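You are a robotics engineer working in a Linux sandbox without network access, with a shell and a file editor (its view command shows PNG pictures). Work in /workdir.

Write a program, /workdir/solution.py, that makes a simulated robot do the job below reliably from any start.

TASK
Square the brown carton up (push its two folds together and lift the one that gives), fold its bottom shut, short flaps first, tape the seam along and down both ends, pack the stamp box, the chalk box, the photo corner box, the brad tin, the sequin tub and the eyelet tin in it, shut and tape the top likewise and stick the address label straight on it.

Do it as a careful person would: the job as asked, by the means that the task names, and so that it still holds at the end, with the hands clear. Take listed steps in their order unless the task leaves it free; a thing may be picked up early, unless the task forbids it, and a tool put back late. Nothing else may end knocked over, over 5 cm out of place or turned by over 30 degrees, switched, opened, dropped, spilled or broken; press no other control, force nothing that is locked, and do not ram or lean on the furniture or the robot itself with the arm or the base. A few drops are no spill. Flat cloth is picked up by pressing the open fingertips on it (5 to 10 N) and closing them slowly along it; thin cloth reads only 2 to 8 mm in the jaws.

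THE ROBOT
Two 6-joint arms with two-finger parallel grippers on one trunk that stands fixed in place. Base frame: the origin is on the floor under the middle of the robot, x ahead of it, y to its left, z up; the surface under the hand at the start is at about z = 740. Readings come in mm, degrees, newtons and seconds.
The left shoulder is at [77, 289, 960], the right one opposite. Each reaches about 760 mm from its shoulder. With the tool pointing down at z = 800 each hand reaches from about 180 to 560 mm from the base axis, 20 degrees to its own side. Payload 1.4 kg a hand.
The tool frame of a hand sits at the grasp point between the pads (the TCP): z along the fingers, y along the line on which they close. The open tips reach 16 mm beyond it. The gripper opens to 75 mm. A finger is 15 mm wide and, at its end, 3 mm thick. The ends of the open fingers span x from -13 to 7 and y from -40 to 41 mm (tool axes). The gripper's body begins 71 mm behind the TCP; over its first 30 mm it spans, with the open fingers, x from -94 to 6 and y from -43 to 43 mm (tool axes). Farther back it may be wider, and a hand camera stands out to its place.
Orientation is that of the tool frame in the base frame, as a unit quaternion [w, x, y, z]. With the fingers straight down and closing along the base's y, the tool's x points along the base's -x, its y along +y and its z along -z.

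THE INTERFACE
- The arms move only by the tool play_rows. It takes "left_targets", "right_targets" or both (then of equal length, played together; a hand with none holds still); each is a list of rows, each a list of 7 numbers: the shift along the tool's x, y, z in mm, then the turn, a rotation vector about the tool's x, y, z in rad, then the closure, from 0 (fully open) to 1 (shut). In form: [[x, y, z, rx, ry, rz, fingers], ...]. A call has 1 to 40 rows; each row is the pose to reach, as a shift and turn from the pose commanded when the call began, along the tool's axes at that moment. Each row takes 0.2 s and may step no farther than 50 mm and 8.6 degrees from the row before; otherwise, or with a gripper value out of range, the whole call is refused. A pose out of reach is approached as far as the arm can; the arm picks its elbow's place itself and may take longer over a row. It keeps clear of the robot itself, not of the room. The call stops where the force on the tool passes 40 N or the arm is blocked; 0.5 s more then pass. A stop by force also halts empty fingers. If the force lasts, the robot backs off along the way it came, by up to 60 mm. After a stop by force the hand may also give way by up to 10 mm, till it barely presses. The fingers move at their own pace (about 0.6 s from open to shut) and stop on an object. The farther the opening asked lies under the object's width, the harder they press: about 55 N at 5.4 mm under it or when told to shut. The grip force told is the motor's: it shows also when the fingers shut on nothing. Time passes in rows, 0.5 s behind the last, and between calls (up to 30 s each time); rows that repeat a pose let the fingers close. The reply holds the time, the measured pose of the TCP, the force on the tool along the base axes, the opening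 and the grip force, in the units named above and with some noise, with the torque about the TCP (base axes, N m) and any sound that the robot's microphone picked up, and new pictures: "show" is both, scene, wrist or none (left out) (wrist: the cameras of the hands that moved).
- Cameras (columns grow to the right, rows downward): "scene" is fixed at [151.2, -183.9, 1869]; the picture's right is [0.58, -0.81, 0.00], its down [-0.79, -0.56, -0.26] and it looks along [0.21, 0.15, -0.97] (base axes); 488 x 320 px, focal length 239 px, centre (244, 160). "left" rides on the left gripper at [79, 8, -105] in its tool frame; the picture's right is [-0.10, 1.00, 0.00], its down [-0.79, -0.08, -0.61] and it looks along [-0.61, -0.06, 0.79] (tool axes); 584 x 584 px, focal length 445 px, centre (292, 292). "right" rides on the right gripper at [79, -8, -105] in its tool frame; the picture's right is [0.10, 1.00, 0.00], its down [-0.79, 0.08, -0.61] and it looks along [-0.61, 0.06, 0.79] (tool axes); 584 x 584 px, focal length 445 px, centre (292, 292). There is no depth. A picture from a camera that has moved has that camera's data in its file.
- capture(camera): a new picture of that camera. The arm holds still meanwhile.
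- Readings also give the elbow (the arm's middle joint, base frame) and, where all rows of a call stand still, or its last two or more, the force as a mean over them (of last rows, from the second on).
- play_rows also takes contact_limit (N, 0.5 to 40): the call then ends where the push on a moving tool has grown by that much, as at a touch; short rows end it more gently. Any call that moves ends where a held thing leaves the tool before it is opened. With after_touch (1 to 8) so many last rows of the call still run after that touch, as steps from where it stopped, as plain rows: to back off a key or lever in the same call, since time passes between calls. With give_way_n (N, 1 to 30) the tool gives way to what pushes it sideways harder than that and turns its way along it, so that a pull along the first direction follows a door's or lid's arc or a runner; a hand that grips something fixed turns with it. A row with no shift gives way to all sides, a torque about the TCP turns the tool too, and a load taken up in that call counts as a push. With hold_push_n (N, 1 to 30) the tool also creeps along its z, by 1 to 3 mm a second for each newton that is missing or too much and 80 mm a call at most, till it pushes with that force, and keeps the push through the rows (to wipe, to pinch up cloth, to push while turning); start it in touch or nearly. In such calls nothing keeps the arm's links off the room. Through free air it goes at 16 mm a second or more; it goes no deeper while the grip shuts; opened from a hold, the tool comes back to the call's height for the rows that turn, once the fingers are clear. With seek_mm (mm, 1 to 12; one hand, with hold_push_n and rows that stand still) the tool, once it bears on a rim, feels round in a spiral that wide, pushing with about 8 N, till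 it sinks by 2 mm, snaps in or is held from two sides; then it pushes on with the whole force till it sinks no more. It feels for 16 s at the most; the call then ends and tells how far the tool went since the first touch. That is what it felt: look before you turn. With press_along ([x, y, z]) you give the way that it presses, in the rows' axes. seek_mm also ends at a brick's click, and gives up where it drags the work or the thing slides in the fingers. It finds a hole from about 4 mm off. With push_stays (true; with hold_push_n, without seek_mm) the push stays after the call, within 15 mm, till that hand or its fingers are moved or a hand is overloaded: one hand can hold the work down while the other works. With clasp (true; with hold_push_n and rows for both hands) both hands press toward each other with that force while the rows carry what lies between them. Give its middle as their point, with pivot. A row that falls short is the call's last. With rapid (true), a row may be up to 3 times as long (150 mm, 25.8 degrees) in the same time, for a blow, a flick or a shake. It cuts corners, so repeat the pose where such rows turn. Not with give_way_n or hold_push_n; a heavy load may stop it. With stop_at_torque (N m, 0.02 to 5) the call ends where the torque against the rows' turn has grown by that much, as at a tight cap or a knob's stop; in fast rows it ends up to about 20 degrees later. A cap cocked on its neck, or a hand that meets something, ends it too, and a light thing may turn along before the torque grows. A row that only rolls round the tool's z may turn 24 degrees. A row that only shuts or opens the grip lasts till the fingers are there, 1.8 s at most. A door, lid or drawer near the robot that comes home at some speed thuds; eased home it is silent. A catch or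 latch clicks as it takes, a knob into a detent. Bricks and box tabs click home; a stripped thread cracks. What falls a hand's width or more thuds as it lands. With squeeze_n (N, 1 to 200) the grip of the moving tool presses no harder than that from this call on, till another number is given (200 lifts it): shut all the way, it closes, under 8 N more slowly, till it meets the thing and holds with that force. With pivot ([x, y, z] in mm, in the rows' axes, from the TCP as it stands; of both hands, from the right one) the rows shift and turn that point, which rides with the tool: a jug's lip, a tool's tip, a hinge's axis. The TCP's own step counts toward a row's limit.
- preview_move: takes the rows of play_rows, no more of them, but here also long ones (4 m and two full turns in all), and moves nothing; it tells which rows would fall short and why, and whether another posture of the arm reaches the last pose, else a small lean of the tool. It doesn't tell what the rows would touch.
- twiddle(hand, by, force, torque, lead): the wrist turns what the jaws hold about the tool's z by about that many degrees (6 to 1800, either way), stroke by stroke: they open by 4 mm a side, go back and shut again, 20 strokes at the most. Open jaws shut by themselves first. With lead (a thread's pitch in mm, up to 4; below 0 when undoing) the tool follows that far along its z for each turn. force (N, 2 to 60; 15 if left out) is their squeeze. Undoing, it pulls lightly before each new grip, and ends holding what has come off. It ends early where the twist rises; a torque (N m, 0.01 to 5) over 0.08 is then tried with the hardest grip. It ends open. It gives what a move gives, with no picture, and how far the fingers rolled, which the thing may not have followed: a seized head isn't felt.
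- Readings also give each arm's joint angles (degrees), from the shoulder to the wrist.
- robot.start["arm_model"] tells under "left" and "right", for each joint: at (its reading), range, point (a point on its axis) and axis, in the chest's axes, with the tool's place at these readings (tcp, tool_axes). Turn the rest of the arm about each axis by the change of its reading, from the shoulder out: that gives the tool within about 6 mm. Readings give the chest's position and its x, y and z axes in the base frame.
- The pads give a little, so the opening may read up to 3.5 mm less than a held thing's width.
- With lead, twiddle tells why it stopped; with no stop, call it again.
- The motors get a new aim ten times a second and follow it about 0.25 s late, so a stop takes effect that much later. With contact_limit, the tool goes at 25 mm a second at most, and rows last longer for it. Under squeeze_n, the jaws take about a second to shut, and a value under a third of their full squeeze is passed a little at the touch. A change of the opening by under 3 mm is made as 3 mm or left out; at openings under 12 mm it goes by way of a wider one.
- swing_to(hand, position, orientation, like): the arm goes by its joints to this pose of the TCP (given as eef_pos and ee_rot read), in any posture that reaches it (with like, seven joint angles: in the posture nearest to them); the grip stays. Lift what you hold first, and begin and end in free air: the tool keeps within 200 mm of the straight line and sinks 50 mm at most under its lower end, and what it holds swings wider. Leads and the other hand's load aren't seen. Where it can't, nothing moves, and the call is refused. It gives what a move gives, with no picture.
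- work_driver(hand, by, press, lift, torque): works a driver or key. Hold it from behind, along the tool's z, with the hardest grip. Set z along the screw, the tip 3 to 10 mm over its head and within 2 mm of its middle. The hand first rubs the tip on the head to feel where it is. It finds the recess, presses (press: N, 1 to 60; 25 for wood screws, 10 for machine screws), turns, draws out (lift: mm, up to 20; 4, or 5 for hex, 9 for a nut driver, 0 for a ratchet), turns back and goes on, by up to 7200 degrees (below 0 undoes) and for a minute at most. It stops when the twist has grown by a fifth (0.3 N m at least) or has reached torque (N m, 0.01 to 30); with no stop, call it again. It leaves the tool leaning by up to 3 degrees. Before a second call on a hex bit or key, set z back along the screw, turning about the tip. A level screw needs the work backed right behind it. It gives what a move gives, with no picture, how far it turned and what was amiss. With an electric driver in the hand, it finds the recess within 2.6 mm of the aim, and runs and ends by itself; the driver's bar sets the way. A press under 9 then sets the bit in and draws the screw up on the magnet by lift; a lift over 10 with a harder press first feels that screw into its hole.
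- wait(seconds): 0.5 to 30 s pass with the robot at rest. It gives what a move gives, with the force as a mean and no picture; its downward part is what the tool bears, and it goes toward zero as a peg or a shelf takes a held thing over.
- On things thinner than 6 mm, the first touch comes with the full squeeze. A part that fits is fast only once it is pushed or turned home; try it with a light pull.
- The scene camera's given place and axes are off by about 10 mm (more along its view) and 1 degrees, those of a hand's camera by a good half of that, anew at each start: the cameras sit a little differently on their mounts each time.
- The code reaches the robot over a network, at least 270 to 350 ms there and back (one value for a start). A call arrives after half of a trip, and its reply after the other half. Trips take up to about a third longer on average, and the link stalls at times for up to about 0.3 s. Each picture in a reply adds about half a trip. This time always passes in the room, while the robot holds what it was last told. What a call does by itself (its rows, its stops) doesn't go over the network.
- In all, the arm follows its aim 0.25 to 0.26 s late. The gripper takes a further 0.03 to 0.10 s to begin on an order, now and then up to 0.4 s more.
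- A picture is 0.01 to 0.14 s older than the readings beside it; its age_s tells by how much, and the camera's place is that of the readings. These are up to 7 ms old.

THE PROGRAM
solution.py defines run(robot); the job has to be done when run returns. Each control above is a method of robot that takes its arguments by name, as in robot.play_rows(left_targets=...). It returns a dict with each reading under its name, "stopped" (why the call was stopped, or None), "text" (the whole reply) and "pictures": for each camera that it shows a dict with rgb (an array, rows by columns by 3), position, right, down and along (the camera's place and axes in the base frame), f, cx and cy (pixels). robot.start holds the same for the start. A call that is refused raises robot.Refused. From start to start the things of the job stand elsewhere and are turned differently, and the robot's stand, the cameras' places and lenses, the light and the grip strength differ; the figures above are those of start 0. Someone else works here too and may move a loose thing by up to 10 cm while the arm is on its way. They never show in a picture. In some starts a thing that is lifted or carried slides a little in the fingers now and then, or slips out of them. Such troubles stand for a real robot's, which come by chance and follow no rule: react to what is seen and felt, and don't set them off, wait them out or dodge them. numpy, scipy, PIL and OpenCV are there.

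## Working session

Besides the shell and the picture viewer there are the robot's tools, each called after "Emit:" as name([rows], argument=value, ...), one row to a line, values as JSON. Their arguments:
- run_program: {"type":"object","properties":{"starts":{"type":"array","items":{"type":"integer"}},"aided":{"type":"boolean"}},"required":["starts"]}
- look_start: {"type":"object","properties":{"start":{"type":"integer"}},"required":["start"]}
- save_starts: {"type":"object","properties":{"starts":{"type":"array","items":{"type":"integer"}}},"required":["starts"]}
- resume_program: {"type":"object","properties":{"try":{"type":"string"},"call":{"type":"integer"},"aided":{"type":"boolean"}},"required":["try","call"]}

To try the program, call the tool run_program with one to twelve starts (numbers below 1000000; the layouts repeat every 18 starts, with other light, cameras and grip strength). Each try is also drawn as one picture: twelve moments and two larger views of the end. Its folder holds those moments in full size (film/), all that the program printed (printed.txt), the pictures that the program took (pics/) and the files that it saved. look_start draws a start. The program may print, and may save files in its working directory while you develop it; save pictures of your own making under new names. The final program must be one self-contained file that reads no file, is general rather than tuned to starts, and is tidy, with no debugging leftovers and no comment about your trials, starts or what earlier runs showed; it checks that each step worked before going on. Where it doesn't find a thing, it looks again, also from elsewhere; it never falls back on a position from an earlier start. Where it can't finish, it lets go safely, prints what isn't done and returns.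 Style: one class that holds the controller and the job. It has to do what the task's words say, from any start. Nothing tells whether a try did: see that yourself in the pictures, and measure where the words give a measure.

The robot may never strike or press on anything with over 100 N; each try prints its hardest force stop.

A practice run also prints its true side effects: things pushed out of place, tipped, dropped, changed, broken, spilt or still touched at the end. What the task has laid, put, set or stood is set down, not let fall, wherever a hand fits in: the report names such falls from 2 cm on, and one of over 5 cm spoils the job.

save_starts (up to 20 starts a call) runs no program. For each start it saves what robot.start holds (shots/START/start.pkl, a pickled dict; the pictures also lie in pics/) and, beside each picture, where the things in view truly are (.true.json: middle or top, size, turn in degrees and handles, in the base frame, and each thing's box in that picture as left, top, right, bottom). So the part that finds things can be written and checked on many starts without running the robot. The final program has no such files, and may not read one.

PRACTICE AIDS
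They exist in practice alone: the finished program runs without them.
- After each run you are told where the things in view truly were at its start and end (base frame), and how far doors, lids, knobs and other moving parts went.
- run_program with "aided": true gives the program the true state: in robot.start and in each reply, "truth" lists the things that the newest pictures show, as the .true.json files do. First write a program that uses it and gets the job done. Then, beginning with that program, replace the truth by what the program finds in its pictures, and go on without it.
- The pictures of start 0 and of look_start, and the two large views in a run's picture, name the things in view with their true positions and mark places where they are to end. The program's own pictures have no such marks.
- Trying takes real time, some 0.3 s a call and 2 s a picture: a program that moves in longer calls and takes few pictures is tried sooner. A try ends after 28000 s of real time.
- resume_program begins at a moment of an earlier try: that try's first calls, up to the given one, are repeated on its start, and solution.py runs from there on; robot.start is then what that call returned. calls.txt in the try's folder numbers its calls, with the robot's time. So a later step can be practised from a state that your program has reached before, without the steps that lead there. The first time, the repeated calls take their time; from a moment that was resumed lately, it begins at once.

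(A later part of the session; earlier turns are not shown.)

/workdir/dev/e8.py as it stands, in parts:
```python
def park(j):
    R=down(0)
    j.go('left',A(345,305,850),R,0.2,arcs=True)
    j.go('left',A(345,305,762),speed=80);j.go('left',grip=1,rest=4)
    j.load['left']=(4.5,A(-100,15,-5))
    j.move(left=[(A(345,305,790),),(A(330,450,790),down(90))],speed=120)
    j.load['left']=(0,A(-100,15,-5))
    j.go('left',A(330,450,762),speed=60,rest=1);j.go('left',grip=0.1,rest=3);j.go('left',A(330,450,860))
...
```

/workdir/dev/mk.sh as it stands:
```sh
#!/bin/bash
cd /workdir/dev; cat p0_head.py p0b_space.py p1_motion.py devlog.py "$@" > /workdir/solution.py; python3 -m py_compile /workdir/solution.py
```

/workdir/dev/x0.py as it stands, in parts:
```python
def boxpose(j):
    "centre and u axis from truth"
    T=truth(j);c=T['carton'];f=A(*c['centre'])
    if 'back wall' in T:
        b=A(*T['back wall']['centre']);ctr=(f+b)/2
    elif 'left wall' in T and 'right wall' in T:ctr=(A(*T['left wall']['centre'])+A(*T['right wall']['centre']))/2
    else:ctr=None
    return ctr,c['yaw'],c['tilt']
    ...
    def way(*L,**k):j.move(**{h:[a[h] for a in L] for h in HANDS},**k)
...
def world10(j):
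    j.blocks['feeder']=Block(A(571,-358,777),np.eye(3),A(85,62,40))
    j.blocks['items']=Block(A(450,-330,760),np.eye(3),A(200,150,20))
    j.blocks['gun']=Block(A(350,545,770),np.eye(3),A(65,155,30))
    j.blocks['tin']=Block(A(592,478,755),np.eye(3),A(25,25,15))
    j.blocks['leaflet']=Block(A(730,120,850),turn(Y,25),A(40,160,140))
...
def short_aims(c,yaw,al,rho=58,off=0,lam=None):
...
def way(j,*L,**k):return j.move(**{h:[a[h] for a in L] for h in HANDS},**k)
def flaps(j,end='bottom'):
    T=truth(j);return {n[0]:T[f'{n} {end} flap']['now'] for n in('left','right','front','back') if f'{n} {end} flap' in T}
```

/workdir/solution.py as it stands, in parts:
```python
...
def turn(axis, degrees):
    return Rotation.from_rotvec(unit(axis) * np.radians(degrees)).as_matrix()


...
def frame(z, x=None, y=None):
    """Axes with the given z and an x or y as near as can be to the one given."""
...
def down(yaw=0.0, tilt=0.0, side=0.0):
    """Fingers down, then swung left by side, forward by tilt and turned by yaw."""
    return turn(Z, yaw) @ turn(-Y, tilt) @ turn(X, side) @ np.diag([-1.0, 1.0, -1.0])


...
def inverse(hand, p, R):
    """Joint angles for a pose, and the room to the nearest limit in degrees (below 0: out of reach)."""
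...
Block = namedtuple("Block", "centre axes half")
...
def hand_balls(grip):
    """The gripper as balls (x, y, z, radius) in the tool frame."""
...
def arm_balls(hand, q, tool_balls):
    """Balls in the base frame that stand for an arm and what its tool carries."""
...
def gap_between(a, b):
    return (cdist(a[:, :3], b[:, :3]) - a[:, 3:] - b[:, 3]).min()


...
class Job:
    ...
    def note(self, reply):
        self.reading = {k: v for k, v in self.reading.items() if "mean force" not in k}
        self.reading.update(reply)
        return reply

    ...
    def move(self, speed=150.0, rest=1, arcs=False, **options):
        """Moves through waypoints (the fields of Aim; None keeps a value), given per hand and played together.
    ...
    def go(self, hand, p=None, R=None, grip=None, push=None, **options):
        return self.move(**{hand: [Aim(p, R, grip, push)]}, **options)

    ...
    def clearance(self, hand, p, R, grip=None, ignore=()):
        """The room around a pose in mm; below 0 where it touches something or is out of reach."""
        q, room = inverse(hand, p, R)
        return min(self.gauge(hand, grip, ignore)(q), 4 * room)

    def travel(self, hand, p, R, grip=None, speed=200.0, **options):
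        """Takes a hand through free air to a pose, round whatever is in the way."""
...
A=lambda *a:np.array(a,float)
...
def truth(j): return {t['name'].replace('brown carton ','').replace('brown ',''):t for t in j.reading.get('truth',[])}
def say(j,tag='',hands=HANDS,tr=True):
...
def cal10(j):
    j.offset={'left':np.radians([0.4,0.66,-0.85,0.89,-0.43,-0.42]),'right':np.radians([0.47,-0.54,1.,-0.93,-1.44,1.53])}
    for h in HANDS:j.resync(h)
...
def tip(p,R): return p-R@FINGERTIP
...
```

```bash
cd /workdir; cat dev/e14.py; cat dev/e9.py; cat dev/e8.py; cat dev/e7.py; cat dev/e11.py; ls runs/041_start10; tail -5 runs/041_start10/calls.txt
```

```text
def experiment(j):
    c=A(392,8,920)
    for h,a in short_aims(c,0,0,off=18).items():j.travel(h,*a[:3])
    S=lambda a,**k:short_aims(c,0,a,**k)
    last=0
    for al,hold in((95,1),(120,1),(140,1),(140,50),(152,1)):
        way(j,*[S(a) for a in np.linspace(last,al,7)],speed=80,rest=hold,show='scene');f=flaps(j);say(j,str(al))
        last=al-75
        way(j,*[S(a) for a in np.linspace(al,last,5)],speed=80,show='scene');print('   rest',flaps(j))
def lean(side,tilt=0): return turn(X,side)@down(0,tilt)
def experiment(j):
    c=truth(j)['carton'];x=c['centre'][0];yl=c['centre'][1]+110;yh=yl-220
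    sk=-np.radians(c['yaw']+90)
    xl=x+110*sk;xr=x-270*sk
    G=60;S=17;fp=A(0,-G/2,16);j.contact['right']=fp
    def lp(F,s=-45,dy=0,z=742,dn=2): R=lean(s);return (tip(A(xl,yl+2-F*.3+dy,z),R),R,1,A(0,-F,-dn))
    def rp(th,F,dn=0,out=0,up=0):
        R=lean(S,min(25,th/3.));t=np.radians(th);e=np.arctan2(160*np.sin(t),220+160*np.cos(t))
        top=745+160*np.sin(t)+4;z=max(top-G*np.sin(np.radians(S))-1+3*np.sin(np.radians(min(25,th/3))),742)
        y=yh-160*np.cos(t)-max(4*np.sin(t),(4+(top-4-z)*-np.cos(t))/max(np.sin(t),.3) if th>76 else 0)
        return (A(xl+(xr-xl)*max(0,1-th/45),y-out+.2*F,z+up)-R@fp,R,1-G/75,F*A(0,np.cos(e),-np.sin(e))-dn*Z)
    j.move(left=[lp(0,dy=10,z=790,dn=0)],right=[rp(2,0,0,12,50)])
    j.move(left=[lp(0,dy=4)],right=[rp(2,0,0,10)],speed=60)
    F=20
    j.move(left=[lp(F)],right=[rp(2,F)],speed=40,rest=1);say(j,str(F))
    j.move(right=[rp(8,F),rp(13,18),rp(18,12)],left=[lp(F),lp(18),lp(12)],speed=25,rest=1,show='scene');say(j,'18')
    if TH(j)<8:return
    j.move(right=[rp(24,9),rp(30,6),rp(45,4),rp(60,3),rp(75,3),rp(90,3,2)],left=[lp(9),lp(6),lp(4),lp(3)],speed=60,rest=1,show='scene');say(j,'90')
    j.move(left=[lp(2,-35,0,762,0)],speed=40)
    yl-=120;yh-=120
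    j.move(left=[lp(4,-35,0,762,0)],right=[rp(90,3,0)],speed=60,show='scene');say(j,'slid')
    j.move(right=[rp(98,3,7)],speed=40)
    j.move(left=[lp(0,-35,40,770,0),lp(0,-35,170,860,0)],speed=100,show='scene');say(j,'left away')
    for th in(115,132,145):
        j.move(right=[rp(th-8,2,6),rp(th,1,6)],speed=50,show='scene');say(j,str(th))
    j.move(right=[rp(130,0,3),rp(115,0,1),rp(100,0),rp(85,0),rp(85,0,0,20,20)],speed=50,show='scene');say(j,'released')
def park(j):
    R=down(0)
    j.go('left',A(345,305,850),R,0.2,arcs=True)
    j.go('left',A(345,305,762),speed=80);j.go('left',grip=1,rest=4)
    j.load['left']=(4.5,A(-100,15,-5))
    j.move(left=[(A(345,305,790),),(A(330,450,790),down(90))],speed=120)
    j.load['left']=(0,A(-100,15,-5))
    j.go('left',A(330,450,762),speed=60,rest=1);j.go('left',grip=0.1,rest=3);j.go('left',A(330,450,860))
def experiment(j):
    cal10(j);park(j)
    R=down(0)
    a,b=A(425,180,752),A(425,-100,755)
    j.move(left=[(tip(a+50*Z,R),R,1)],right=[(tip(b+50*Z,R),R,1)],arcs=True)
    j.move(left=[(tip(a,R),R,1,-4*Z)],right=[(tip(b,R),R,1,-4*Z)],speed=60,show='scene');say(j,'press')
    j.move(left=[(tip(a+A(-40,10,0),R),R,1,A(-2,1,-4))],right=[(tip(b+A(0,10,0),R),R,1,A(0,1,-4))],speed=40,rest=2,show='scene');say(j,'drag')
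    j.move(left=[(tip(a+A(-25,20,0),R),R,1,A(1,1,-4))],right=[(tip(b+A(-25,20,0),R),R,1,A(-2,1,-4))],speed=40,rest=2,show='scene');say(j,'drag')
    j.move(left=[(None,None,1,NO_PUSH),(j.aim['left'].p+50*Z,)],right=[(None,None,1,NO_PUSH),(j.aim['right'].p+50*Z,)],show='scene');say(j,'up')
    c=truth(j)['carton'];x=c['centre'][0];yl=c['centre'][1]+110;yh=yl-220
    RL=down(0,0,-36);RR=down(0,0,0)
    j.move(left=[(tip(A(x,yl+12,790),RL),RL,1)],right=[(tip(A(x,yh-172,790),RR),RR,1)])
    j.move(left=[(tip(A(x,yl+6,742),RL),RL,1,-2*Z)],right=[(tip(A(x,yh-170,742),RR),RR,1)],speed=60)
    F=24
    j.move(left=[(tip(A(x,yl-5,742),RL),RL,1,A(0,-F,-3))],right=[(tip(A(x,yh-157,742),RR),RR,1,A(0,F,0))],speed=40,rest=1);say(j,str(F))
    def corner(th):
        t=np.radians(th);e=np.arctan2(160*np.sin(t),220+160*np.cos(t))
        return A(x,yh-160*np.cos(t),745+160*np.sin(t)),A(0,np.cos(e),-np.sin(e))
    def rp(th,F,tilt=0,deep=0,s=0):
        R=down(0,tilt,s);c,d=corner(th)
        return (tip(c+A(0,-3-deep*.2,-4-deep),R),R,1,F*d)
    def lp(F): return (tip(A(x,yl+2-F*.3,742),RL),RL,1,A(0,-F,-2))
    j.move(right=[rp(5,F),rp(10,20),rp(15,14)],left=[lp(F),lp(20),lp(14)],speed=25,rest=1,show='scene');say(j,'15')
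    if TH(j)<8:return
    j.move(right=[rp(22,10),rp(30,7),rp(45,5,10,4),rp(60,4,20,8),rp(75,4,25,8),rp(90,4,30,8)],left=[lp(10),lp(7),lp(4)],speed=50,rest=1,show='scene');say(j,'90')
    j.move(right=[rp(t,0,t/3,8) for t in(75,60,45,30,22)],left=[lp(1)],speed=80,rest=1,show='scene');say(j,'rest')
    def nest(th,F,out=0,dn=0):
        c,d=corner(th);R=down(0,0,np.clip(90-th/2,30,62))
        depth=min(20/np.tan(np.radians(th/2))-4/np.sin(np.radians(th/2)),35)
        return (tip(c+(depth-out)*R[:,2],R),R,1-40/75,F*d-dn*Z)
    j.move(right=[(j.aim['right'].p-30*Y,),nest(33,0,60)],speed=100,show='both');say(j,'before nest')
    j.move(right=[nest(33,0),nest(45,2),nest(60,3),nest(75,4),nest(90,4),nest(98,4,0,3)],left=[lp(2),lp(3)],speed=50,show='both');say(j,'98')
    j.move(left=[(tip(A(x,yl+20,752),RL),RL,1,NO_PUSH),(tip(A(x,yl+160,850),RL),RL)],speed=100,show='scene');say(j,'left away')
    for th in(115,130,142):
        j.move(right=[nest(th,3,0,3)],speed=50,show='scene');say(j,str(th))
    j.move(right=[nest(t,0) for t in(130,115,100,85)]+[nest(75,0,40)],speed=50,show='both');say(j,'released')
def gs(j,tag):
    g=truth(j).get('red tape gun');say(j,tag,['left'],False)
    if g:print('     gun',g['centre'],g['yaw'],g['tilt'],g['handles'],g['foot_top_z'],'gripF',j.reading['left_grasp_force'],'M',j.reading['left_moment'])
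def experiment(j):
    cal10(j)
    R=down(0)
    j.go('left',A(400,305,930),down(0,10),0,show='both',arcs=True);gs(j,'above')
    j.go('left',A(345,305,850),R,0.2,show='both');gs(j,'above')
    j.go('left',A(345,305,762),speed=80);j.go('left',grip=1,rest=5,show='both');gs(j,'grip')
    j.load['left']=(3.5,A(-100,15,-5))
    j.go('left',A(345,305,800),speed=60,rest=3,show='both');gs(j,'lift')
    j.go('left',A(330,400,800),down(90),speed=100,rest=3,show='both');gs(j,'turned')
    j.load['left']=(0,A(-100,15,-5))
    j.go('left',A(330,400,762),speed=60,rest=1);j.go('left',grip=0.1,rest=4);j.go('left',A(330,400,850),show='both');gs(j,'parked')
    g=truth(j)['red tape gun'];h=A(*g['handles'][0]);gx=turn(Z,g['yaw'])@X
    p=h+gx*25
    j.go('left',A(p[0],p[1],850),down(g['yaw']-180),arcs=True,show='both');gs(j,'flipped')
    j.go('left',A(p[0],p[1],760),speed=80);j.go('left',grip=1,rest=5,show='both');gs(j,'grip')
    j.load['left']=(3.5,A(70,-15,-5))
    j.go('left',A(p[0],p[1],900),speed=100,rest=3,show='both');gs(j,'lift')
    R=frame(X,x=-Z+0.6*-Y)
    j.move(left=[(A(400,200,1080),R)],right=[(A(300,-150,1000),down(75,70))],arcs=True,rest=3,show='both');gs(j,'upright')
def experiment(j):
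    world10(j)
    flip(j,A(421,12,825),1,A(395,10,872),0,84,131,(-25,3))
    print(boxpose(j))
calls.txt
film
film.png
log.pkl
pics
printed.txt
solution.py
states.pkl
43 132.3 s play_rows
44 136.6 s play_rows
45 139.6 s play_rows
46 142.3 s play_rows
47 145.3 s play_rows
```

```bash
cd /workdir; ls runs/041_start10/film; cat dev/tile.py; cat dev/k1.py; ls start0/pics
```

```text
00_66s.png
01_77s.png
02_85s.png
03_93s.png
04_107s.png
05_110s.png
06_117s.png
07_120s.png
08_132s.png
09_140s.png
10_142s.png
11_146s.png
import sys,cv2,numpy as np
# tile.py out cols scale files...  (wrist pictures are turned upright)
out,cols,sc=sys.argv[1],int(sys.argv[2]),float(sys.argv[3]);ims=[]
for f in sys.argv[4:]:
    im=cv2.imread(f)
    if ('left' in f or 'right' in f) and im.shape[0]==584: im=im[::-1,::-1].copy()
    im=cv2.resize(im,None,fx=sc,fy=sc,interpolation=cv2.INTER_CUBIC if sc>1 else cv2.INTER_AREA)
    cv2.putText(im,f.split('/')[-1][:-4],(3,14),0,0.5,(0,0,255),1);ims.append(im)
H=max(i.shape[0] for i in ims);W=max(i.shape[1] for i in ims)
ims=[cv2.copyMakeBorder(i,0,H-i.shape[0],0,W-i.shape[1],0) for i in ims]
while len(ims)%cols:ims.append(np.zeros_like(ims[0]))
cv2.imwrite(out,np.vstack([np.hstack(ims[i:i+cols]) for i in range(0,len(ims),cols)]))
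exec(open('p0_head.py').read())
np.set_printoptions(precision=1,suppress=True,linewidth=170)
def gunpose(beta,psi):
    s=turn(Z,beta)@X;c,sn=np.cos(np.radians(psi)),np.sin(np.radians(psi))
    gx=c*s+sn*Z;gy=sn*s-c*Z
    return np.column_stack([gx,gy,np.cross(gx,gy)]),s
def rooms(hand,tau,flip,beta,c,top,psis,L=215):
    G=down(180*flip,0)
    G=turn(-Y,tau)@G
    out=[]
    for (ds,dz),psi in zip([(-125,-50),(-125,10),(-80,12),(0,12),(110,12),(125,-50),(135,-60)],psis):
        Rg,s=gunpose(beta,psi)
        p=np.array([c[0],c[1],top+dz])+ds*s-Rg@np.array([L,-30,0])
        q,r=inverse(hand,p,Rg@G);out.append(r)
    return np.array(out)
if __name__=='__main__':
  psis=[-85,-95,-120,-135,-150,-160,-130]
  for hand,flip in(('left',0),('left',1),('right',0),('right',1)):
    res=[]
    for tau in(-30,0,20,35,50,65):
        best=[]
        for beta in range(-180,180,15):
            for c in[(x,y) for x in(320,400,480) for y in(-80,0,80)]:
                r=min(rooms(hand,tau,flip,beta,c,top,psis).min() for top in(850,922))
                best.append((round(r,1),beta,c))
        best.sort(reverse=True);print(hand,flip,tau,best[:4])
000_left.json
000_left.png
000_right.json
000_right.png
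000_scene.json
000_scene.png
```

View /workdir/runs/041_start10/film.png

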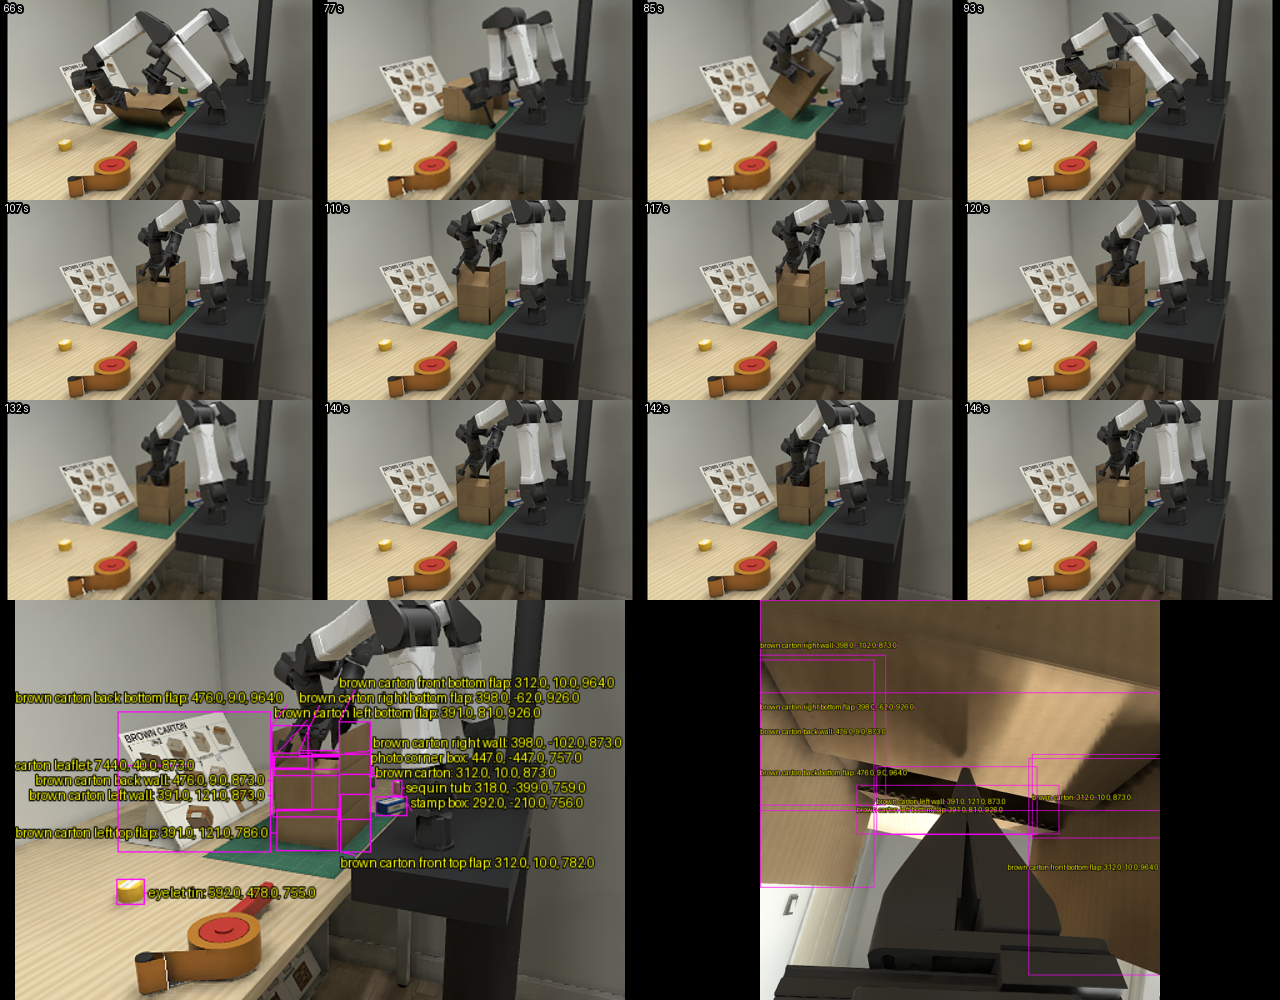

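View /workdir/start0/pics/000_scene.png

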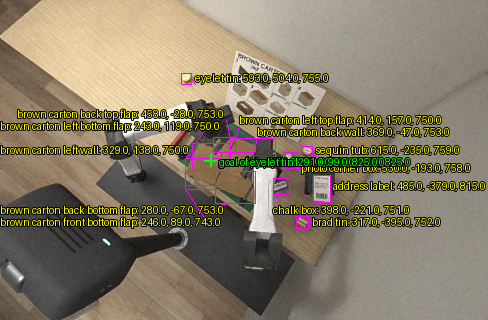

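```bash
cd /workdir/dev; cat >> x0.py <<'EOF'
def long_aims(c,yaw,al,rho=60,off=0,far='right',lam=45,dy=8,F=0):
    "c: centre of the rim at the long flaps' hinges"
    Rz=turn(Z,yaw);o={};a=np.radians(al);l=np.radians(lam)
    for h,s in(('left',1),('right',-1)):
        k=1 if h==far else -1
        R=Rz@frame(A(0.1 if k>0 else 0.35,-s*np.sin(l),-np.cos(l)),x=s*Y)
        p=c+Rz@(A(k*80,s*dy,0)+rho*A(-k*np.sin(a),0,np.cos(a))+(8+off)*A(k*np.cos(a),0,np.sin(a)))
        o[h]=(tip(p,R),R,1,-F*Z)
    return o
EOF
cat > e15.py <<'EOF'
def experiment(j):
    c=A(394,10,924);yaw=1
    j.move(**{h:[(j.aim[h].p+A(0,s*40,90),)] for h,s in(('left',1),('right',-1))},speed=100)
    j.blocks['box']=Block(A(394,10,872),turn(Z,yaw),A(86,114,132))
    for h,a in long_aims(c,yaw,0,off=28).items():print(h,j.clearance(h,*a[:3]));j.travel(h,*a[:3])
    S=lambda a,**k:long_aims(c,yaw,a,**k)
    last=0
    way(j,S(0,off=5),speed=60,show='scene');say(j,'0')
    for al,hold in((92,1),(92,30),(92,120)):
        way(j,*[S(a) for a in np.linspace(last,al,7)],S(al,F=1.5),speed=80,rest=2,show='scene');say(j,str(al));print(boxpose(j))
        while hold>1:j.note(j.robot.wait(seconds=min(30,hold)));hold-=30
        last=25
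        way(j,*[S(a) for a in np.linspace(al,last,5)],speed=80,rest=3,show='scene');print('   rest',flaps(j))
EOF
./mk.sh x0.py e15.py; python3 - <<'EOF'
exec(open('/workdir/solution.py').read())
for al in(0,30,60,90):
    o=long_aims(A(394,10,924),0,al,off=28 if al==0 else 0)
    b={h:arm_balls(h,inverse(h,*a[:2])[0],hand_balls(1)) for h,a in o.items()}
    print(al,[inverse(h,*a[:2])[1] for h,a in o.items()],gap_between(*b.values()))
EOF
```

```text
0 [np.float64(46.21334311148204), np.float64(13.241423634943288)] 176.56199668021304
30 [np.float64(52.68391750551971), np.float64(37.918221055989534)] 65.19528610685761
60 [np.float64(52.94317086575622), np.float64(50.04427321647794)] 17.4595281415016
90 [np.float64(50.093725866366036), np.float64(54.90027488410716)] -3.3593048364574756
```

Emit:
resume_program(try="041_start10", call=47, aided=true)

```text
start 10: the program ran to its end; ended at 331 s after 15 calls; force stops 0; side effects: none; picture: runs/042_start10/film.png
truly, at the start (base frame, mm): brown carton middle [425.0, 120.0, 743.0], turned -90.0 degrees; stamp box middle [292.0, -210.0, 756.0], turned -115.0 degrees; brown carton inside top [380.0, 120.0, 825.0], turned -90.0 degrees; chalk box middle [455.0, -221.0, 752.0], turned 52.0 degrees; photo corner box middle [447.0, -447.0, 757.0], turned -46.0 degrees; brad tin middle [598.0, -246.0, 752.0], turned -57.0 degrees; sequin tub middle [318.0, -399.0, 759.0], turned -71.0 degrees; eyelet tin middle [584.0, 459.0, 755.0], turned -74.0 degrees; address label middle [545.0, -358.0, 815.0], turned -90.0 degrees; brown carton left bottom flap middle [338.0, 150.0, 750.0], turned to 0.0 degrees (shut 90.0, open 0.0); brown carton front bottom flap middle [334.0, 120.0, 743.0],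 turned to 0.0 degrees (shut 90.0, open 0.0); brown carton left wall middle [425.0, 150.0, 750.0], turned to 2.0 degrees (shut 90.0, open 0.0); brown carton back bottom flap middle [334.0, -40.0, 753.0], turned to 0.0 degrees (shut 90.0, open 0.0); brown carton back wall middle [425.0, -40.0, 753.0], turned to 178.0 degrees (shut 90.0, open 0.0); brown carton left top flap middle [512.0, 150.0, 750.0], turned to 0.0 degrees (shut 90.0, open 0.0); brown carton front top flap middle [516.0, 120.0, 743.0], turned to 0.0 degrees (shut 90.0, open 0.0)
truly, at the end (base frame, mm): brown carton middle [369.0, 21.0, 873.0], turned -103.0 degrees; stamp box middle [292.0, -210.0, 756.0], turned -115.0 degrees; brown carton inside top [449.0, 2.0, 917.0], turned -103.0 degrees; photo corner box middle [447.0, -447.0, 757.0], turned -46.0 degrees; sequin tub middle [318.0, -399.0, 759.0], turned -71.0 degrees; eyelet tin middle [592.0, 478.0, 755.0], turned -83.0 degrees; brown carton front bottom flap middle [370.0, 21.0, 964.0], turned to 1.4 degrees (shut 90.0, open 0.0); brown carton back bottom flap middle [506.0, -16.0, 958.0], turned to 32.5 degrees (shut 90.0, open 0.0); brown carton right bottom flap middle [433.0, -69.0, 921.0], turned to 87.7 degrees (shut 90.0, open 0.0); brown carton left bottom flap middle [464.0, 70.0, 925.0], turned to 82.8 degrees (shut 90.0, open 0.0); brown carton back wall middle [528.0, -21.0, 873.0], turned to 91.7 degrees (shut 90.0, open 0.0); brown carton left wall middle [475.0, 109.0, 873.0], turned to 88.3 degrees (shut 90.0, open 0.0); brown carton front top flap middle [366.0, 22.0, 782.0], turned to -5.8 degrees (shut 90.0, open 0.0); brown carton left top flap middle [475.0, 108.0, 785.0], turned to 1.1 degrees (shut 90.0, open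 0.0); carton leaflet middle [744.0, 40.0, 873.0], turned -90.0 degrees
truly, parts that move: brown carton left bottom flap turns from 90 (shut) to 0 (open) degrees: 0 at the start, 0 to 139.1 on the way, 82.8 at the end; brown carton front bottom flap turns from 90 (shut) to 0 (open) degrees: 0 at the start, -0.2 to 4.2 on the way, 1.4 at the end; brown carton left wall turns from 90 (shut) to 0 (open) degrees: 2 at the start, 2 to 90.1 on the way, 88.3 at the end; brown carton back bottom flap turns from 90 (shut) to 0 (open) degrees: 0 at the start, 0 to 49.3 on the way, 32.5 at the end; brown carton back wall turns from 90 (shut) to 0 (open) degrees: 178 at the start, 89.9 to 178 on the way, 91.7 at the end; brown carton left top flap turns from 90 (shut) to 0 (open) degrees: 0 at the start, 0 to 1.2 on the way, 1.1 at the end; brown carton front top flap turns from 90 (shut) to 0 (open) degrees: 0 at the start, -16.5 to 0.6 on the way, -5.8 at the end; brown carton right wall turns from 90 (shut) to 0 (open) degrees: 88.5 at the start, 87.6 to 90.1 on the way, 88.3 at the end
state 1.0 /workdir/runs/041_start10/states.pkl
left 25.381948248488897
right 13.81297289720727
[4 0] t=155 | l p[294.  28. 989.] e[-1.2  1.3 -5.9] er1.0 F[-6.  4. -3.] w0 | r p[484.  -6. 993.] e[-1.6  1.4 -2.1] er1.2 F[12.  4.  4.] w0
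      bB:2 bW:92 fB:-0 fT:1 lB:81 lT:1 lW:88 rB:80 rT:0 rW:88 carton[305.0, 12.0, 873.0] y-90.0 t90
[5 92] t=160 | l p[330.  15. 946.] e[-38.8 -13.3   5.1] er9.5 F[-12.   2.  18.] w0 | r p[479. -17. 991.] e[66.8 -7.9 50. ] er17.8 F[14. -2.  9.] w0
      bB:18 bW:90 fB:4 fT:-12 lB:82 lT:1 lW:90 rB:81 rW:90 carton[331.0, 8.0, 872.0] y-96.0 t90
(array([412.5,  -0.5, 872. ]), -96.0, 90)
   rest {'l': 81.2, 'r': 80.3, 'f': 2.1, 'b': 11.4}
[7 92] t=166 | l p[337.  23. 942.] e[-31.9  -4.9   1.2] er7.3 F[-11.   3.  17.] w0 | r p[479. -17. 995.] e[66.2 -7.6 53.4] er18.4 F[13. -2.  9.] w0
      bB:18 bW:90 fB:1 fT:-13 lB:82 lW:90 rB:81 rT:0 rW:90 carton[341.0, 23.0, 871.0] y-103.0 t90
(array([420.5,   4.5, 871.5]), -103.0, 90)
   rest {'l': 84.5, 'r': 86.4, 'f': 0.8, 'b': 34.1}
[10 92] t=204 | l p[359.  22. 939.] e[-9.4 -6.6 -1.8] er2.8 F[-1. -0.  7.] w0 | r p[416. -10. 948.] e[ 3.1 -0.8  6.5] er2.3 F[2. 0. 2.] w0
      bB:33 bW:92 fB:2 fT:-7 lB:83 lW:88 rB:88 rT:0 rW:88 carton[367.0, 24.0, 873.0] y-104.0 t90
(array([446.,   2., 873.]), -104.0, 90)
   rest {'l': 82.8, 'r': 87.7, 'f': 1.4, 'b': 32.5}
```

View /workdir/runs/042_start10/film.png

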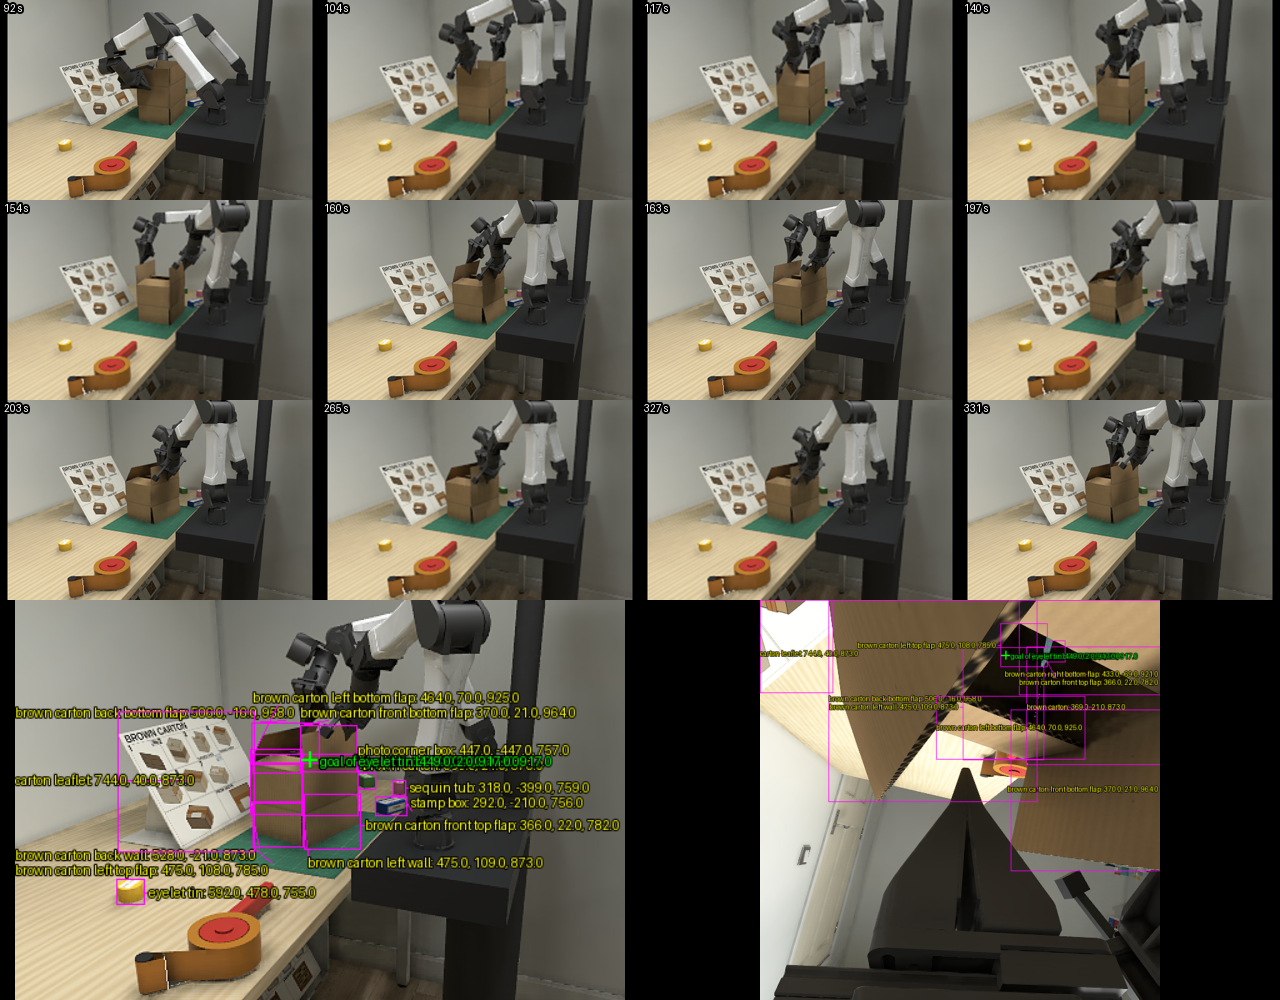

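```bash
cd /workdir/dev; cat > e15.py <<'EOF'
def hold(j,s):
    while s>0:j.note(j.robot.wait(seconds=min(30,s)));s-=30
def experiment(j):
    c=A(394,10,920);yaw=1
    S=lambda a,**k:short_aims(c,yaw,a,**k)
    for al,t in((152,20),(152,40)):
        way(j,*[S(a) for a in np.linspace(80,al,7)],speed=80,rest=2,show='scene');say(j,str(al));hold(j,t)
        way(j,*[S(a) for a in np.linspace(al,75,5)],speed=80,show='scene');print('   rest',flaps(j))
    c=A(394,10,924)
    j.move(**{h:[(j.aim[h].p+A(0,s*40,90),)] for h,s in(('left',1),('right',-1))},speed=100)
    j.blocks['box']=Block(A(394,10,872),turn(Z,yaw),A(86,114,132))
    for h,a in long_aims(c,yaw,0,off=28).items():j.travel(h,*a[:3])
    S=lambda a,**k:long_aims(c,yaw,a,**k)
    way(j,S(0,off=5),speed=60,show='scene');say(j,'0')
    way(j,S(15),S(30),speed=60,show='scene');say(j,'30')
    if flaps(j).get('f',20)<10:return
    last=30
    for al,t in((92,0),(92,30),(92,120)):
        way(j,*[S(a) for a in np.linspace(last,al,7)],S(al,F=1.5),speed=80,rest=2,show='scene');say(j,str(al));hold(j,t)
        last=25
        way(j,*[S(a) for a in np.linspace(al,last,5)],speed=80,rest=3,show='scene');print('   rest',flaps(j))
EOF
./mk.sh x0.py e15.py
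```

```text
(no output)
```

Emit:
resume_program(try="041_start10", call=47, aided=true)

```text
start 10: the program ran to its end; ended at 232 s after 12 calls; force stops 0; side effects: swap carton front bottom is still touched; swap carton back bottom is still touched; picture: runs/043_start10/film.png
truly, at the start (base frame, mm): brown carton middle [425.0, 120.0, 743.0], turned -90.0 degrees; stamp box middle [292.0, -210.0, 756.0], turned -115.0 degrees; brown carton inside top [380.0, 120.0, 825.0], turned -90.0 degrees; chalk box middle [455.0, -221.0, 752.0], turned 52.0 degrees; photo corner box middle [447.0, -447.0, 757.0], turned -46.0 degrees; brad tin middle [598.0, -246.0, 752.0], turned -57.0 degrees; sequin tub middle [318.0, -399.0, 759.0], turned -71.0 degrees; eyelet tin middle [584.0, 459.0, 755.0], turned -74.0 degrees; address label middle [545.0, -358.0, 815.0], turned -90.0 degrees; brown carton left bottom flap middle [338.0, 150.0, 750.0], turned to 0.0 degrees (shut 90.0, open 0.0); brown carton front bottom flap middle [334.0, 120.0, 743.0], turned to 0.0 degrees (shut 90.0, open 0.0); brown carton left wall middle [425.0, 150.0, 750.0], turned to 2.0 degrees (shut 90.0, open 0.0); brown carton back bottom flap middle [334.0, -40.0, 753.0], turned to 0.0 degrees (shut 90.0, open 0.0); brown carton back wall middle [425.0, -40.0, 753.0], turned to 178.0 degrees (shut 90.0, open 0.0); brown carton left top flap middle [512.0, 150.0, 750.0], turned to 0.0 degrees (shut 90.0, open 0.0); brown carton front top flap middle [516.0, 120.0, 743.0], turned to 0.0 degrees (shut 90.0, open 0.0)
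truly, at the end (base frame, mm): brown carton middle [315.0, 10.0, 873.0], turned -98.0 degrees; stamp box middle [292.0, -210.0, 756.0], turned -115.0 degrees; brown carton inside top [396.0, -1.0, 918.0], turned -98.0 degrees; sequin tub middle [318.0, -399.0, 759.0], turned -71.0 degrees; eyelet tin middle [592.0, 478.0, 755.0], turned -83.0 degrees; brown carton front bottom flap middle [320.0, 9.0, 964.0], turned to 7.0 degrees (shut 90.0, open 0.0); brown carton back bottom flap middle [469.0, -4.0, 964.0], turned to 13.5 degrees (shut 90.0, open 0.0); brown carton back wall middle [478.0, -6.0, 874.0], turned to 87.8 degrees (shut 90.0, open 0.0); brown carton left bottom flap middle [408.0, 72.0, 921.0], turned to 89.2 degrees (shut 90.0, open 0.0); brown carton right bottom flap middle [386.0, -68.0, 922.0], turned to 87.5 degrees (shut 90.0, open 0.0); brown carton left wall middle [412.0, 113.0, 873.0], turned to 92.2 degrees (shut 90.0, open 0.0); brown carton right wall middle [382.0, -109.0, 873.0], turned to 92.2 degrees (shut 90.0, open 0.0); brown carton front top flap middle [316.0, 9.0, 782.0], turned to 0.9 degrees (shut 90.0, open 0.0); brown carton back top flap middle [478.0, -6.0, 782.0], turned to 0.2 degrees (shut 90.0, open 0.0); brown carton left top flap middle [412.0, 112.0, 786.0], turned to 1.1 degrees (shut 90.0, open 0.0); brown carton right top flap middle [382.0, -109.0, 786.0], turned to 0.0 degrees (shut 90.0, open 0.0)
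truly, parts that move: brown carton left bottom flap turns from 90 (shut) to 0 (open) degrees: 0 at the start, 0 to 147 on the way, 89.2 at the end; brown carton front bottom flap turns from 90 (shut) to 0 (open) degrees: 0 at the start, -0.2 to 7 on the way, 7 at the end; brown carton left wall turns from 90 (shut) to 0 (open) degrees: 2 at the start, 2 to 92.2 on the way, 92.2 at the end; brown carton back bottom flap turns from 90 (shut) to 0 (open) degrees: 0 at the start, 0 to 13.5 on the way, 13.5 at the end; brown carton back wall turns from 90 (shut) to 0 (open) degrees: 178 at the start, 87.8 to 178 on the way, 87.8 at the end; brown carton left top flap turns from 90 (shut) to 0 (open) degrees: 0 at the start, 0 to 1.2 on the way, 1.1 at the end; brown carton front top flap turns from 90 (shut) to 0 (open) degrees: 0 at the start, -0.3 to 0.9 on the way, 0.9 at the end; brown carton right bottom flap turns from 90 (shut) to 0 (open) degrees: 80.4 at the start, 80.4 to 144.1 on the way, 87.5 at the end
state 0.0 /workdir/runs/042_start10/states.pkl
[1 152] t=148 | l p[395.  80. 893.] e[  3.8 -12.1   5.9] er2.7 F[-0. -2.  6.] w0 | r p[394. -62. 892.] e[-0.3 10.8  5.4] er2.8 F[-1.  2.  5.] w0
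      bB:0 bW:92 fB:-0 fT:0 lB:139 lT:1 lW:88 rB:138 rT:0 rW:88 carton[312.0, 10.0, 873.0] y-88.0 t90
   rest {'l': 86.5, 'r': 85.9, 'f': -0.1, 'b': 0.0}
[4 152] t=175 | l p[392.  83. 891.] e[ 1.4 -9.8  3.9] er2.5 F[-0. -2.  5.] w0 | r p[395. -64. 892.] e[1.5 8.8 5.4] er2.6 F[-0.  2.  4.] w0
      bB:0 bW:92 fB:-0 fT:0 lB:142 lT:1 lW:88 rB:140 rT:0 rW:88 carton[312.0, 10.0, 873.0] y-88.0 t90
   rest {'l': 89.4, 'r': 87.5, 'f': -0.1, 'b': 0.0}
[11 0] t=229 | l p[295.  28. 989.] e[-0.2  0.8 -5.5] er1.1 F[-6.  4. -3.] w0 | r p[483.  -7. 990.] e[-2.8  0.2 -5. ] er1.2 F[12.  4.  3.] w0
      bB:2 bW:92 fB:-0 fT:1 lB:89 lT:1 lW:88 rB:87 rT:0 rW:88 carton[304.0, 12.0, 873.0] y-90.0 t90
[12 30] t=231 | l p[317.  24. 984.] e[-14.6  -3.3  -6.8] er3.6 F[-10.   4.  -1.] w0 | r p[471. -14. 992.] e[21.3 -6.2  0.3] er4.1 F[14.  2.  3.] w0
      bB:14 bW:88 fB:7 fT:1 lB:89 lT:1 lW:92 rB:88 rT:0 rW:92 carton[315.0, 10.0, 873.0] y-98.0 t90
```

```bash
cd /workdir; grep -l "flipped" runs/*/printed.txt; for d in $(grep -l "flipped" runs/*/printed.txt); do cat $d | cut -c1-220; ls $(dirname $d)/pics | grep png | tr '\n' ' '; done
```

```text
runs/020_start10/printed.txt
[1 above] t=2 | l p[398. 307. 928.] e[-1.5  2.3 -1.8] er0.7 F[ 8. -1.  3.] w75
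     gun [448.0, 323.0, 769.0] 0.0 0 [[355.0, 305.0, 769.0]] [740.0, 798.0] gripF 0.0 M [0.06, 0.13, 0.13]
[2 above] t=5 | l p[342. 307. 848.] e[-3.1  1.7 -2.1] er0.7 F[ 1. -2.  4.] w60
     gun [448.0, 323.0, 769.0] 0.0 0 [[355.0, 305.0, 769.0]] [740.0, 798.0] gripF 0.0 M [0.02, 0.1, 0.1]
[4 grip] t=10 | l p[342. 306. 761.] e[-3.2  1.5 -1.2] er0.5 F[ 0. -1.  5.] w22
     gun [448.0, 323.0, 769.0] 0.0 0 [[355.0, 306.0, 769.0]] [740.0, 798.0] gripF 55.1 M [0.11, 0.01, 0.07]
[5 lift] t=12 | l p[337. 306. 796.] e[-7.7  1.3 -3.8] er2.0 F[ -0.  -0. -10.] w22
     gun [443.0, 323.0, 799.0] 0.0 2 [[350.0, 306.0, 803.0]] [763.0, 835.0] gripF 55.2 M [-0.04, 0.41, 0.03]
[6 turned] t=19 | l p[326. 398. 797.] e[-3.7 -2.4 -2.9] er1.3 F[ 8.  3. -7.] w22
     gun [311.0, 502.0, 801.0] 90.0 2 [[328.0, 408.0, 804.0]] [767.0, 835.0] gripF 55.1 M [-0.5, 0.08, -0.11]
[9 parked] t=26 | l p[332. 401. 850.] e[ 1.9  0.8 -0.2] er0.9 F[-0. -1. -4.] w68
     gun [312.0, 504.0, 769.0] 90.0 0 [[330.0, 411.0, 769.0]] [740.0, 798.0] gripF 0.1 M [0.05, -0.1, -0.06]
[10 flipped] t=34 | l p[329. 437. 849.] e[-1.5  0.9 -0.7] er0.6 F[ 8.  3. -1.] w68
     gun [312.0, 504.0, 769.0] 90.0 0 [[330.0, 411.0, 769.0]] [740.0, 798.0] gripF 0.2 M [0.03, 0.11, 0.07]
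[12 grip] t=39 | l p[328. 436. 758.] e[-2.2 -0.4 -2.4] er0.7 F[-0.  1.  5.] w22
     gun [311.0, 504.0, 769.0] 90.0 0 [[329.0, 411.0, 769.0]] [740.0, 798.0] gripF 55.4 M [-0.24, 0.1, 0.05]
[13 lift] t=42 | l p[329. 435. 897.] e[-1.2 -1.2 -2.9] er0.9 F[-0. -0. -8.] w22
     gun [312.0, 502.0, 906.0] 90.0 1 [[329.0, 409.0, 907.0]] [875.0, 937.0] gripF 54.8 M [-0.23, -0.12, 0.07]
[14 upright] t=50 | l p[ 399.  201. 1076.] e[-0.9  1.4 -4.3] er1.5 F[ 7. -1. -0.] w22
     gun [383.0, 151.0, 1020.0] -93.0 89 [[386.0, 212.0, 1093.0]] [856.0, 1185.0] gripF 54.7 M [0.45, 0.12, -0.14]
000_left.png 000_right.png 000_scene.png 001_left.png 001_scene.png 002_left.png 002_scene.png 004_left.png 004_scene.png 005_left.png 005_scene.png 006_left.png 006_scene.png 010_left.png 010_scene.png 011_left.png 011_scene.png 013_left.png 013_scene.png 014_left.png 014_scene.png 015_left.png 015_right.png 015_scene.png 
```

```bash
cd /workdir; python3 dev/tile.py v/a.png 3 0.9 runs/020_start10/pics/001_left.png runs/020_start10/pics/013_left.png runs/020_start10/pics/015_right.png
```

```text
(no output)
```

View /workdir/v/a.png

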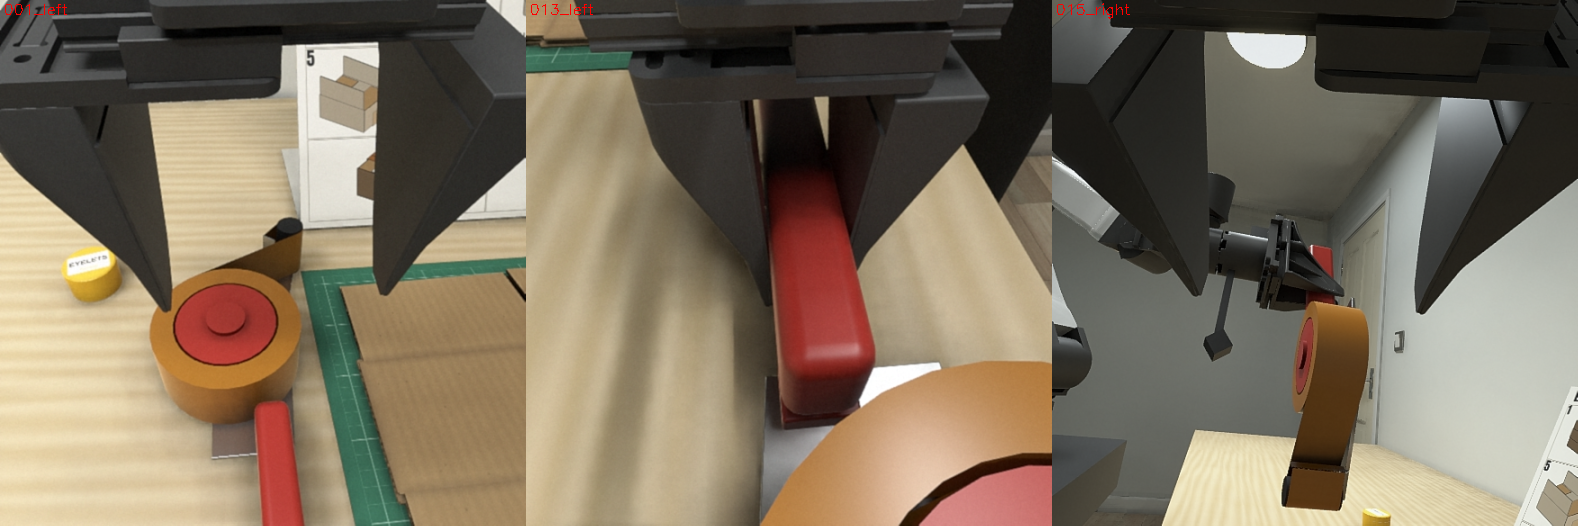

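```bash
cd /workdir/dev; cat > e16.py <<'EOF'
def experiment(j):
    cal10(j);world10(j);del j.blocks['gun']
    j.go('left',A(540,290,850),down(0,12),0,show='both',arcs=True)
    park(j)
    j.go('left',A(350,640,840),down(90,0),0,show='both',arcs=True)
    j.go('left',A(350,660,825),down(90,-12),0,show='both',arcs=True)
    j.go('left',A(300,660,810),down(20,0),0,show='both',arcs=True)
    g=truth(j).get('red tape gun');print(g)
EOF
sed -n '1,9p' e8.py >> x0.py; ./mk.sh x0.py e16.py; python3 - <<'EOF'
exec(open('/workdir/solution.py').read())
for p,R in((A(540,290,850),down(0,12)),(A(350,640,840),down(90,0)),(A(350,660,825),down(90,-12)),(A(300,660,810),down(20,0))):print(inverse('left',p,R)[1])
EOF
```

```text
Sorry: IndentationError: expected an indented block after function definition on line 549 (solution.py, line 550)Traceback (most recent call last):
  File "<stdin>", line 1, in <module>
  File "<string>", line 550
    def experiment(j):
    ^^^
IndentationError: expected an indented block after function definition on line 549
```

```bash
cd /workdir/dev; sed -i '$ d' x0.py; tail -3 x0.py; ./mk.sh x0.py e16.py; python3 - <<'EOF'
exec(open('/workdir/solution.py').read())
for p,R in((A(540,290,850),down(0,12)),(A(350,640,840),down(90,0)),(A(350,660,825),down(90,-12)),(A(300,660,810),down(20,0))):print(inverse('left',p,R)[1])
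EOF
```

```text
    j.move(left=[(A(345,305,790),),(A(330,450,790),down(90))],speed=120)
    j.load['left']=(0,A(-100,15,-5))
    j.go('left',A(330,450,762),speed=60,rest=1);j.go('left',grip=0.1,rest=3);j.go('left',A(330,450,860))
19.802605277444172
17.802975400054578
-8.293681028803555
27.19984559553086
```

```bash
cd /workdir/dev; sed -i 's/A(350,660,825),down(90,-12)/A(350,670,825),down(90,0)/' e16.py; ./mk.sh x0.py e16.py
```

```text
(no output)
```

Emit:
run_program(starts=[10], aided=true)

```text
start 10: the program ran to its end; ended at 31 s after 11 calls; force stops 0; side effects: swap gun is still touched; picture: runs/044_start10/film.png
truly, at the start (base frame, mm): brown carton middle [425.0, 120.0, 743.0], turned -90.0 degrees; stamp box middle [292.0, -210.0, 756.0], turned -115.0 degrees; brown carton inside top [380.0, 120.0, 825.0], turned -90.0 degrees; chalk box middle [455.0, -221.0, 752.0], turned 52.0 degrees; photo corner box middle [447.0, -447.0, 757.0], turned -46.0 degrees; brad tin middle [598.0, -246.0, 752.0], turned -57.0 degrees; sequin tub middle [318.0, -399.0, 759.0], turned -71.0 degrees; eyelet tin middle [584.0, 459.0, 755.0], turned -74.0 degrees; address label middle [545.0, -358.0, 815.0], turned -90.0 degrees; brown carton left bottom flap middle [338.0, 150.0, 750.0], turned to 0.0 degrees (shut 90.0, open 0.0); brown carton front bottom flap middle [334.0, 120.0, 743.0], turned to 0.0 degrees (shut 90.0, open 0.0); brown carton left wall middle [425.0, 150.0, 750.0], turned to 2.0 degrees (shut 90.0, open 0.0); brown carton back bottom flap middle [334.0, -40.0, 753.0], turned to 0.0 degrees (shut 90.0, open 0.0); brown carton back wall middle [425.0, -40.0, 753.0], turned to 178.0 degrees (shut 90.0, open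 0.0); brown carton left top flap middle [512.0, 150.0, 750.0], turned to 0.0 degrees (shut 90.0, open 0.0); brown carton front top flap middle [516.0, 120.0, 743.0], turned to 0.0 degrees (shut 90.0, open 0.0)
truly, at the end (base frame, mm): brown carton middle [425.0, 120.0, 743.0], turned -90.0 degrees; stamp box middle [292.0, -210.0, 756.0], turned -115.0 degrees; brown carton inside top [380.0, 120.0, 825.0], turned -90.0 degrees; chalk box middle [455.0, -221.0, 752.0], turned 52.0 degrees; photo corner box middle [447.0, -447.0, 757.0], turned -46.0 degrees; brad tin middle [598.0, -246.0, 752.0], turned -57.0 degrees; address label middle [545.0, -358.0, 815.0], turned -90.0 degrees; red tape gun middle [298.0, 541.0, 769.0], turned 100.0 degrees; brown carton back bottom flap middle [334.0, -40.0, 753.0], turned to 0.0 degrees (shut 90.0, open 0.0); brown carton back wall middle [425.0, -40.0, 753.0], turned to 178.0 degrees (shut 90.0, open 0.0); brown carton back top flap middle [516.0, -40.0, 753.0], turned to 0.0 degrees (shut 90.0, open 0.0); brown carton front bottom flap middle [334.0, 120.0, 743.0], turned to 0.0 degrees (shut 90.0, open 0.0); brown carton left bottom flap middle [338.0, 150.0, 750.0], turned to 0.0 degrees (shut 90.0, open 0.0); brown carton left wall middle [425.0, 150.0, 750.0], turned to 2.0 degrees (shut 90.0, open 0.0); label feeder middle [571.0, -358.0, 777.0], turned -90.0 degrees; brown carton front top flap middle [516.0, 120.0, 743.0], turned to 0.0 degrees (shut 90.0, open 0.0)
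truly, parts that move: brown carton left bottom flap turns from 90 (shut) to 0 (open) degrees: 0 at the start, 0 to 0 on the way, 0 at the end; brown carton front bottom flap turns from 90 (shut) to 0 (open) degrees: 0 at the start, 0 to 0 on the way, 0 at the end; brown carton left wall turns from 90 (shut) to 0 (open) degrees: 2 at the start, 2 to 2 on the way, 2 at the end; brown carton back bottom flap turns from 90 (shut) to 0 (open) degrees: 0 at the start, 0 to 0 on the way, 0 at the end; brown carton back wall turns from 90 (shut) to 0 (open) degrees: 178 at the start, 178 to 178 on the way, 178 at the end; brown carton left top flap turns from 90 (shut) to 0 (open) degrees: 0 at the start, 0 to 0 on the way, 0 at the end; brown carton front top flap turns from 90 (shut) to 0 (open) degrees: 0 at the start, 0 to 0 on the way, 0 at the end; brown carton back top flap turns from 90 (shut) to 0 (open) degrees: 0 at the start, 0 to 0 on the way, 0 at the end
{'name': 'red tape gun', 'centre': [298.0, 541.0, 769.0], 'size': [307.0, 125.0, 58.0], 'yaw': 100.0, 'tilt': 0, 'foot_top_z': [740.0, 798.0], 'handles': [[330.0, 452.0, 769.0]]}
```

```bash
cd /workdir; ls runs/044_start10/pics | grep left.png | tr '\n' ' '; python3 dev/tile.py v/a.png 2 1.0 $(ls runs/044_start10/pics/*left.png | tail -4)
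```

```text
000_left.png 001_left.png 012_left.png 013_left.png 014_left.png 
```

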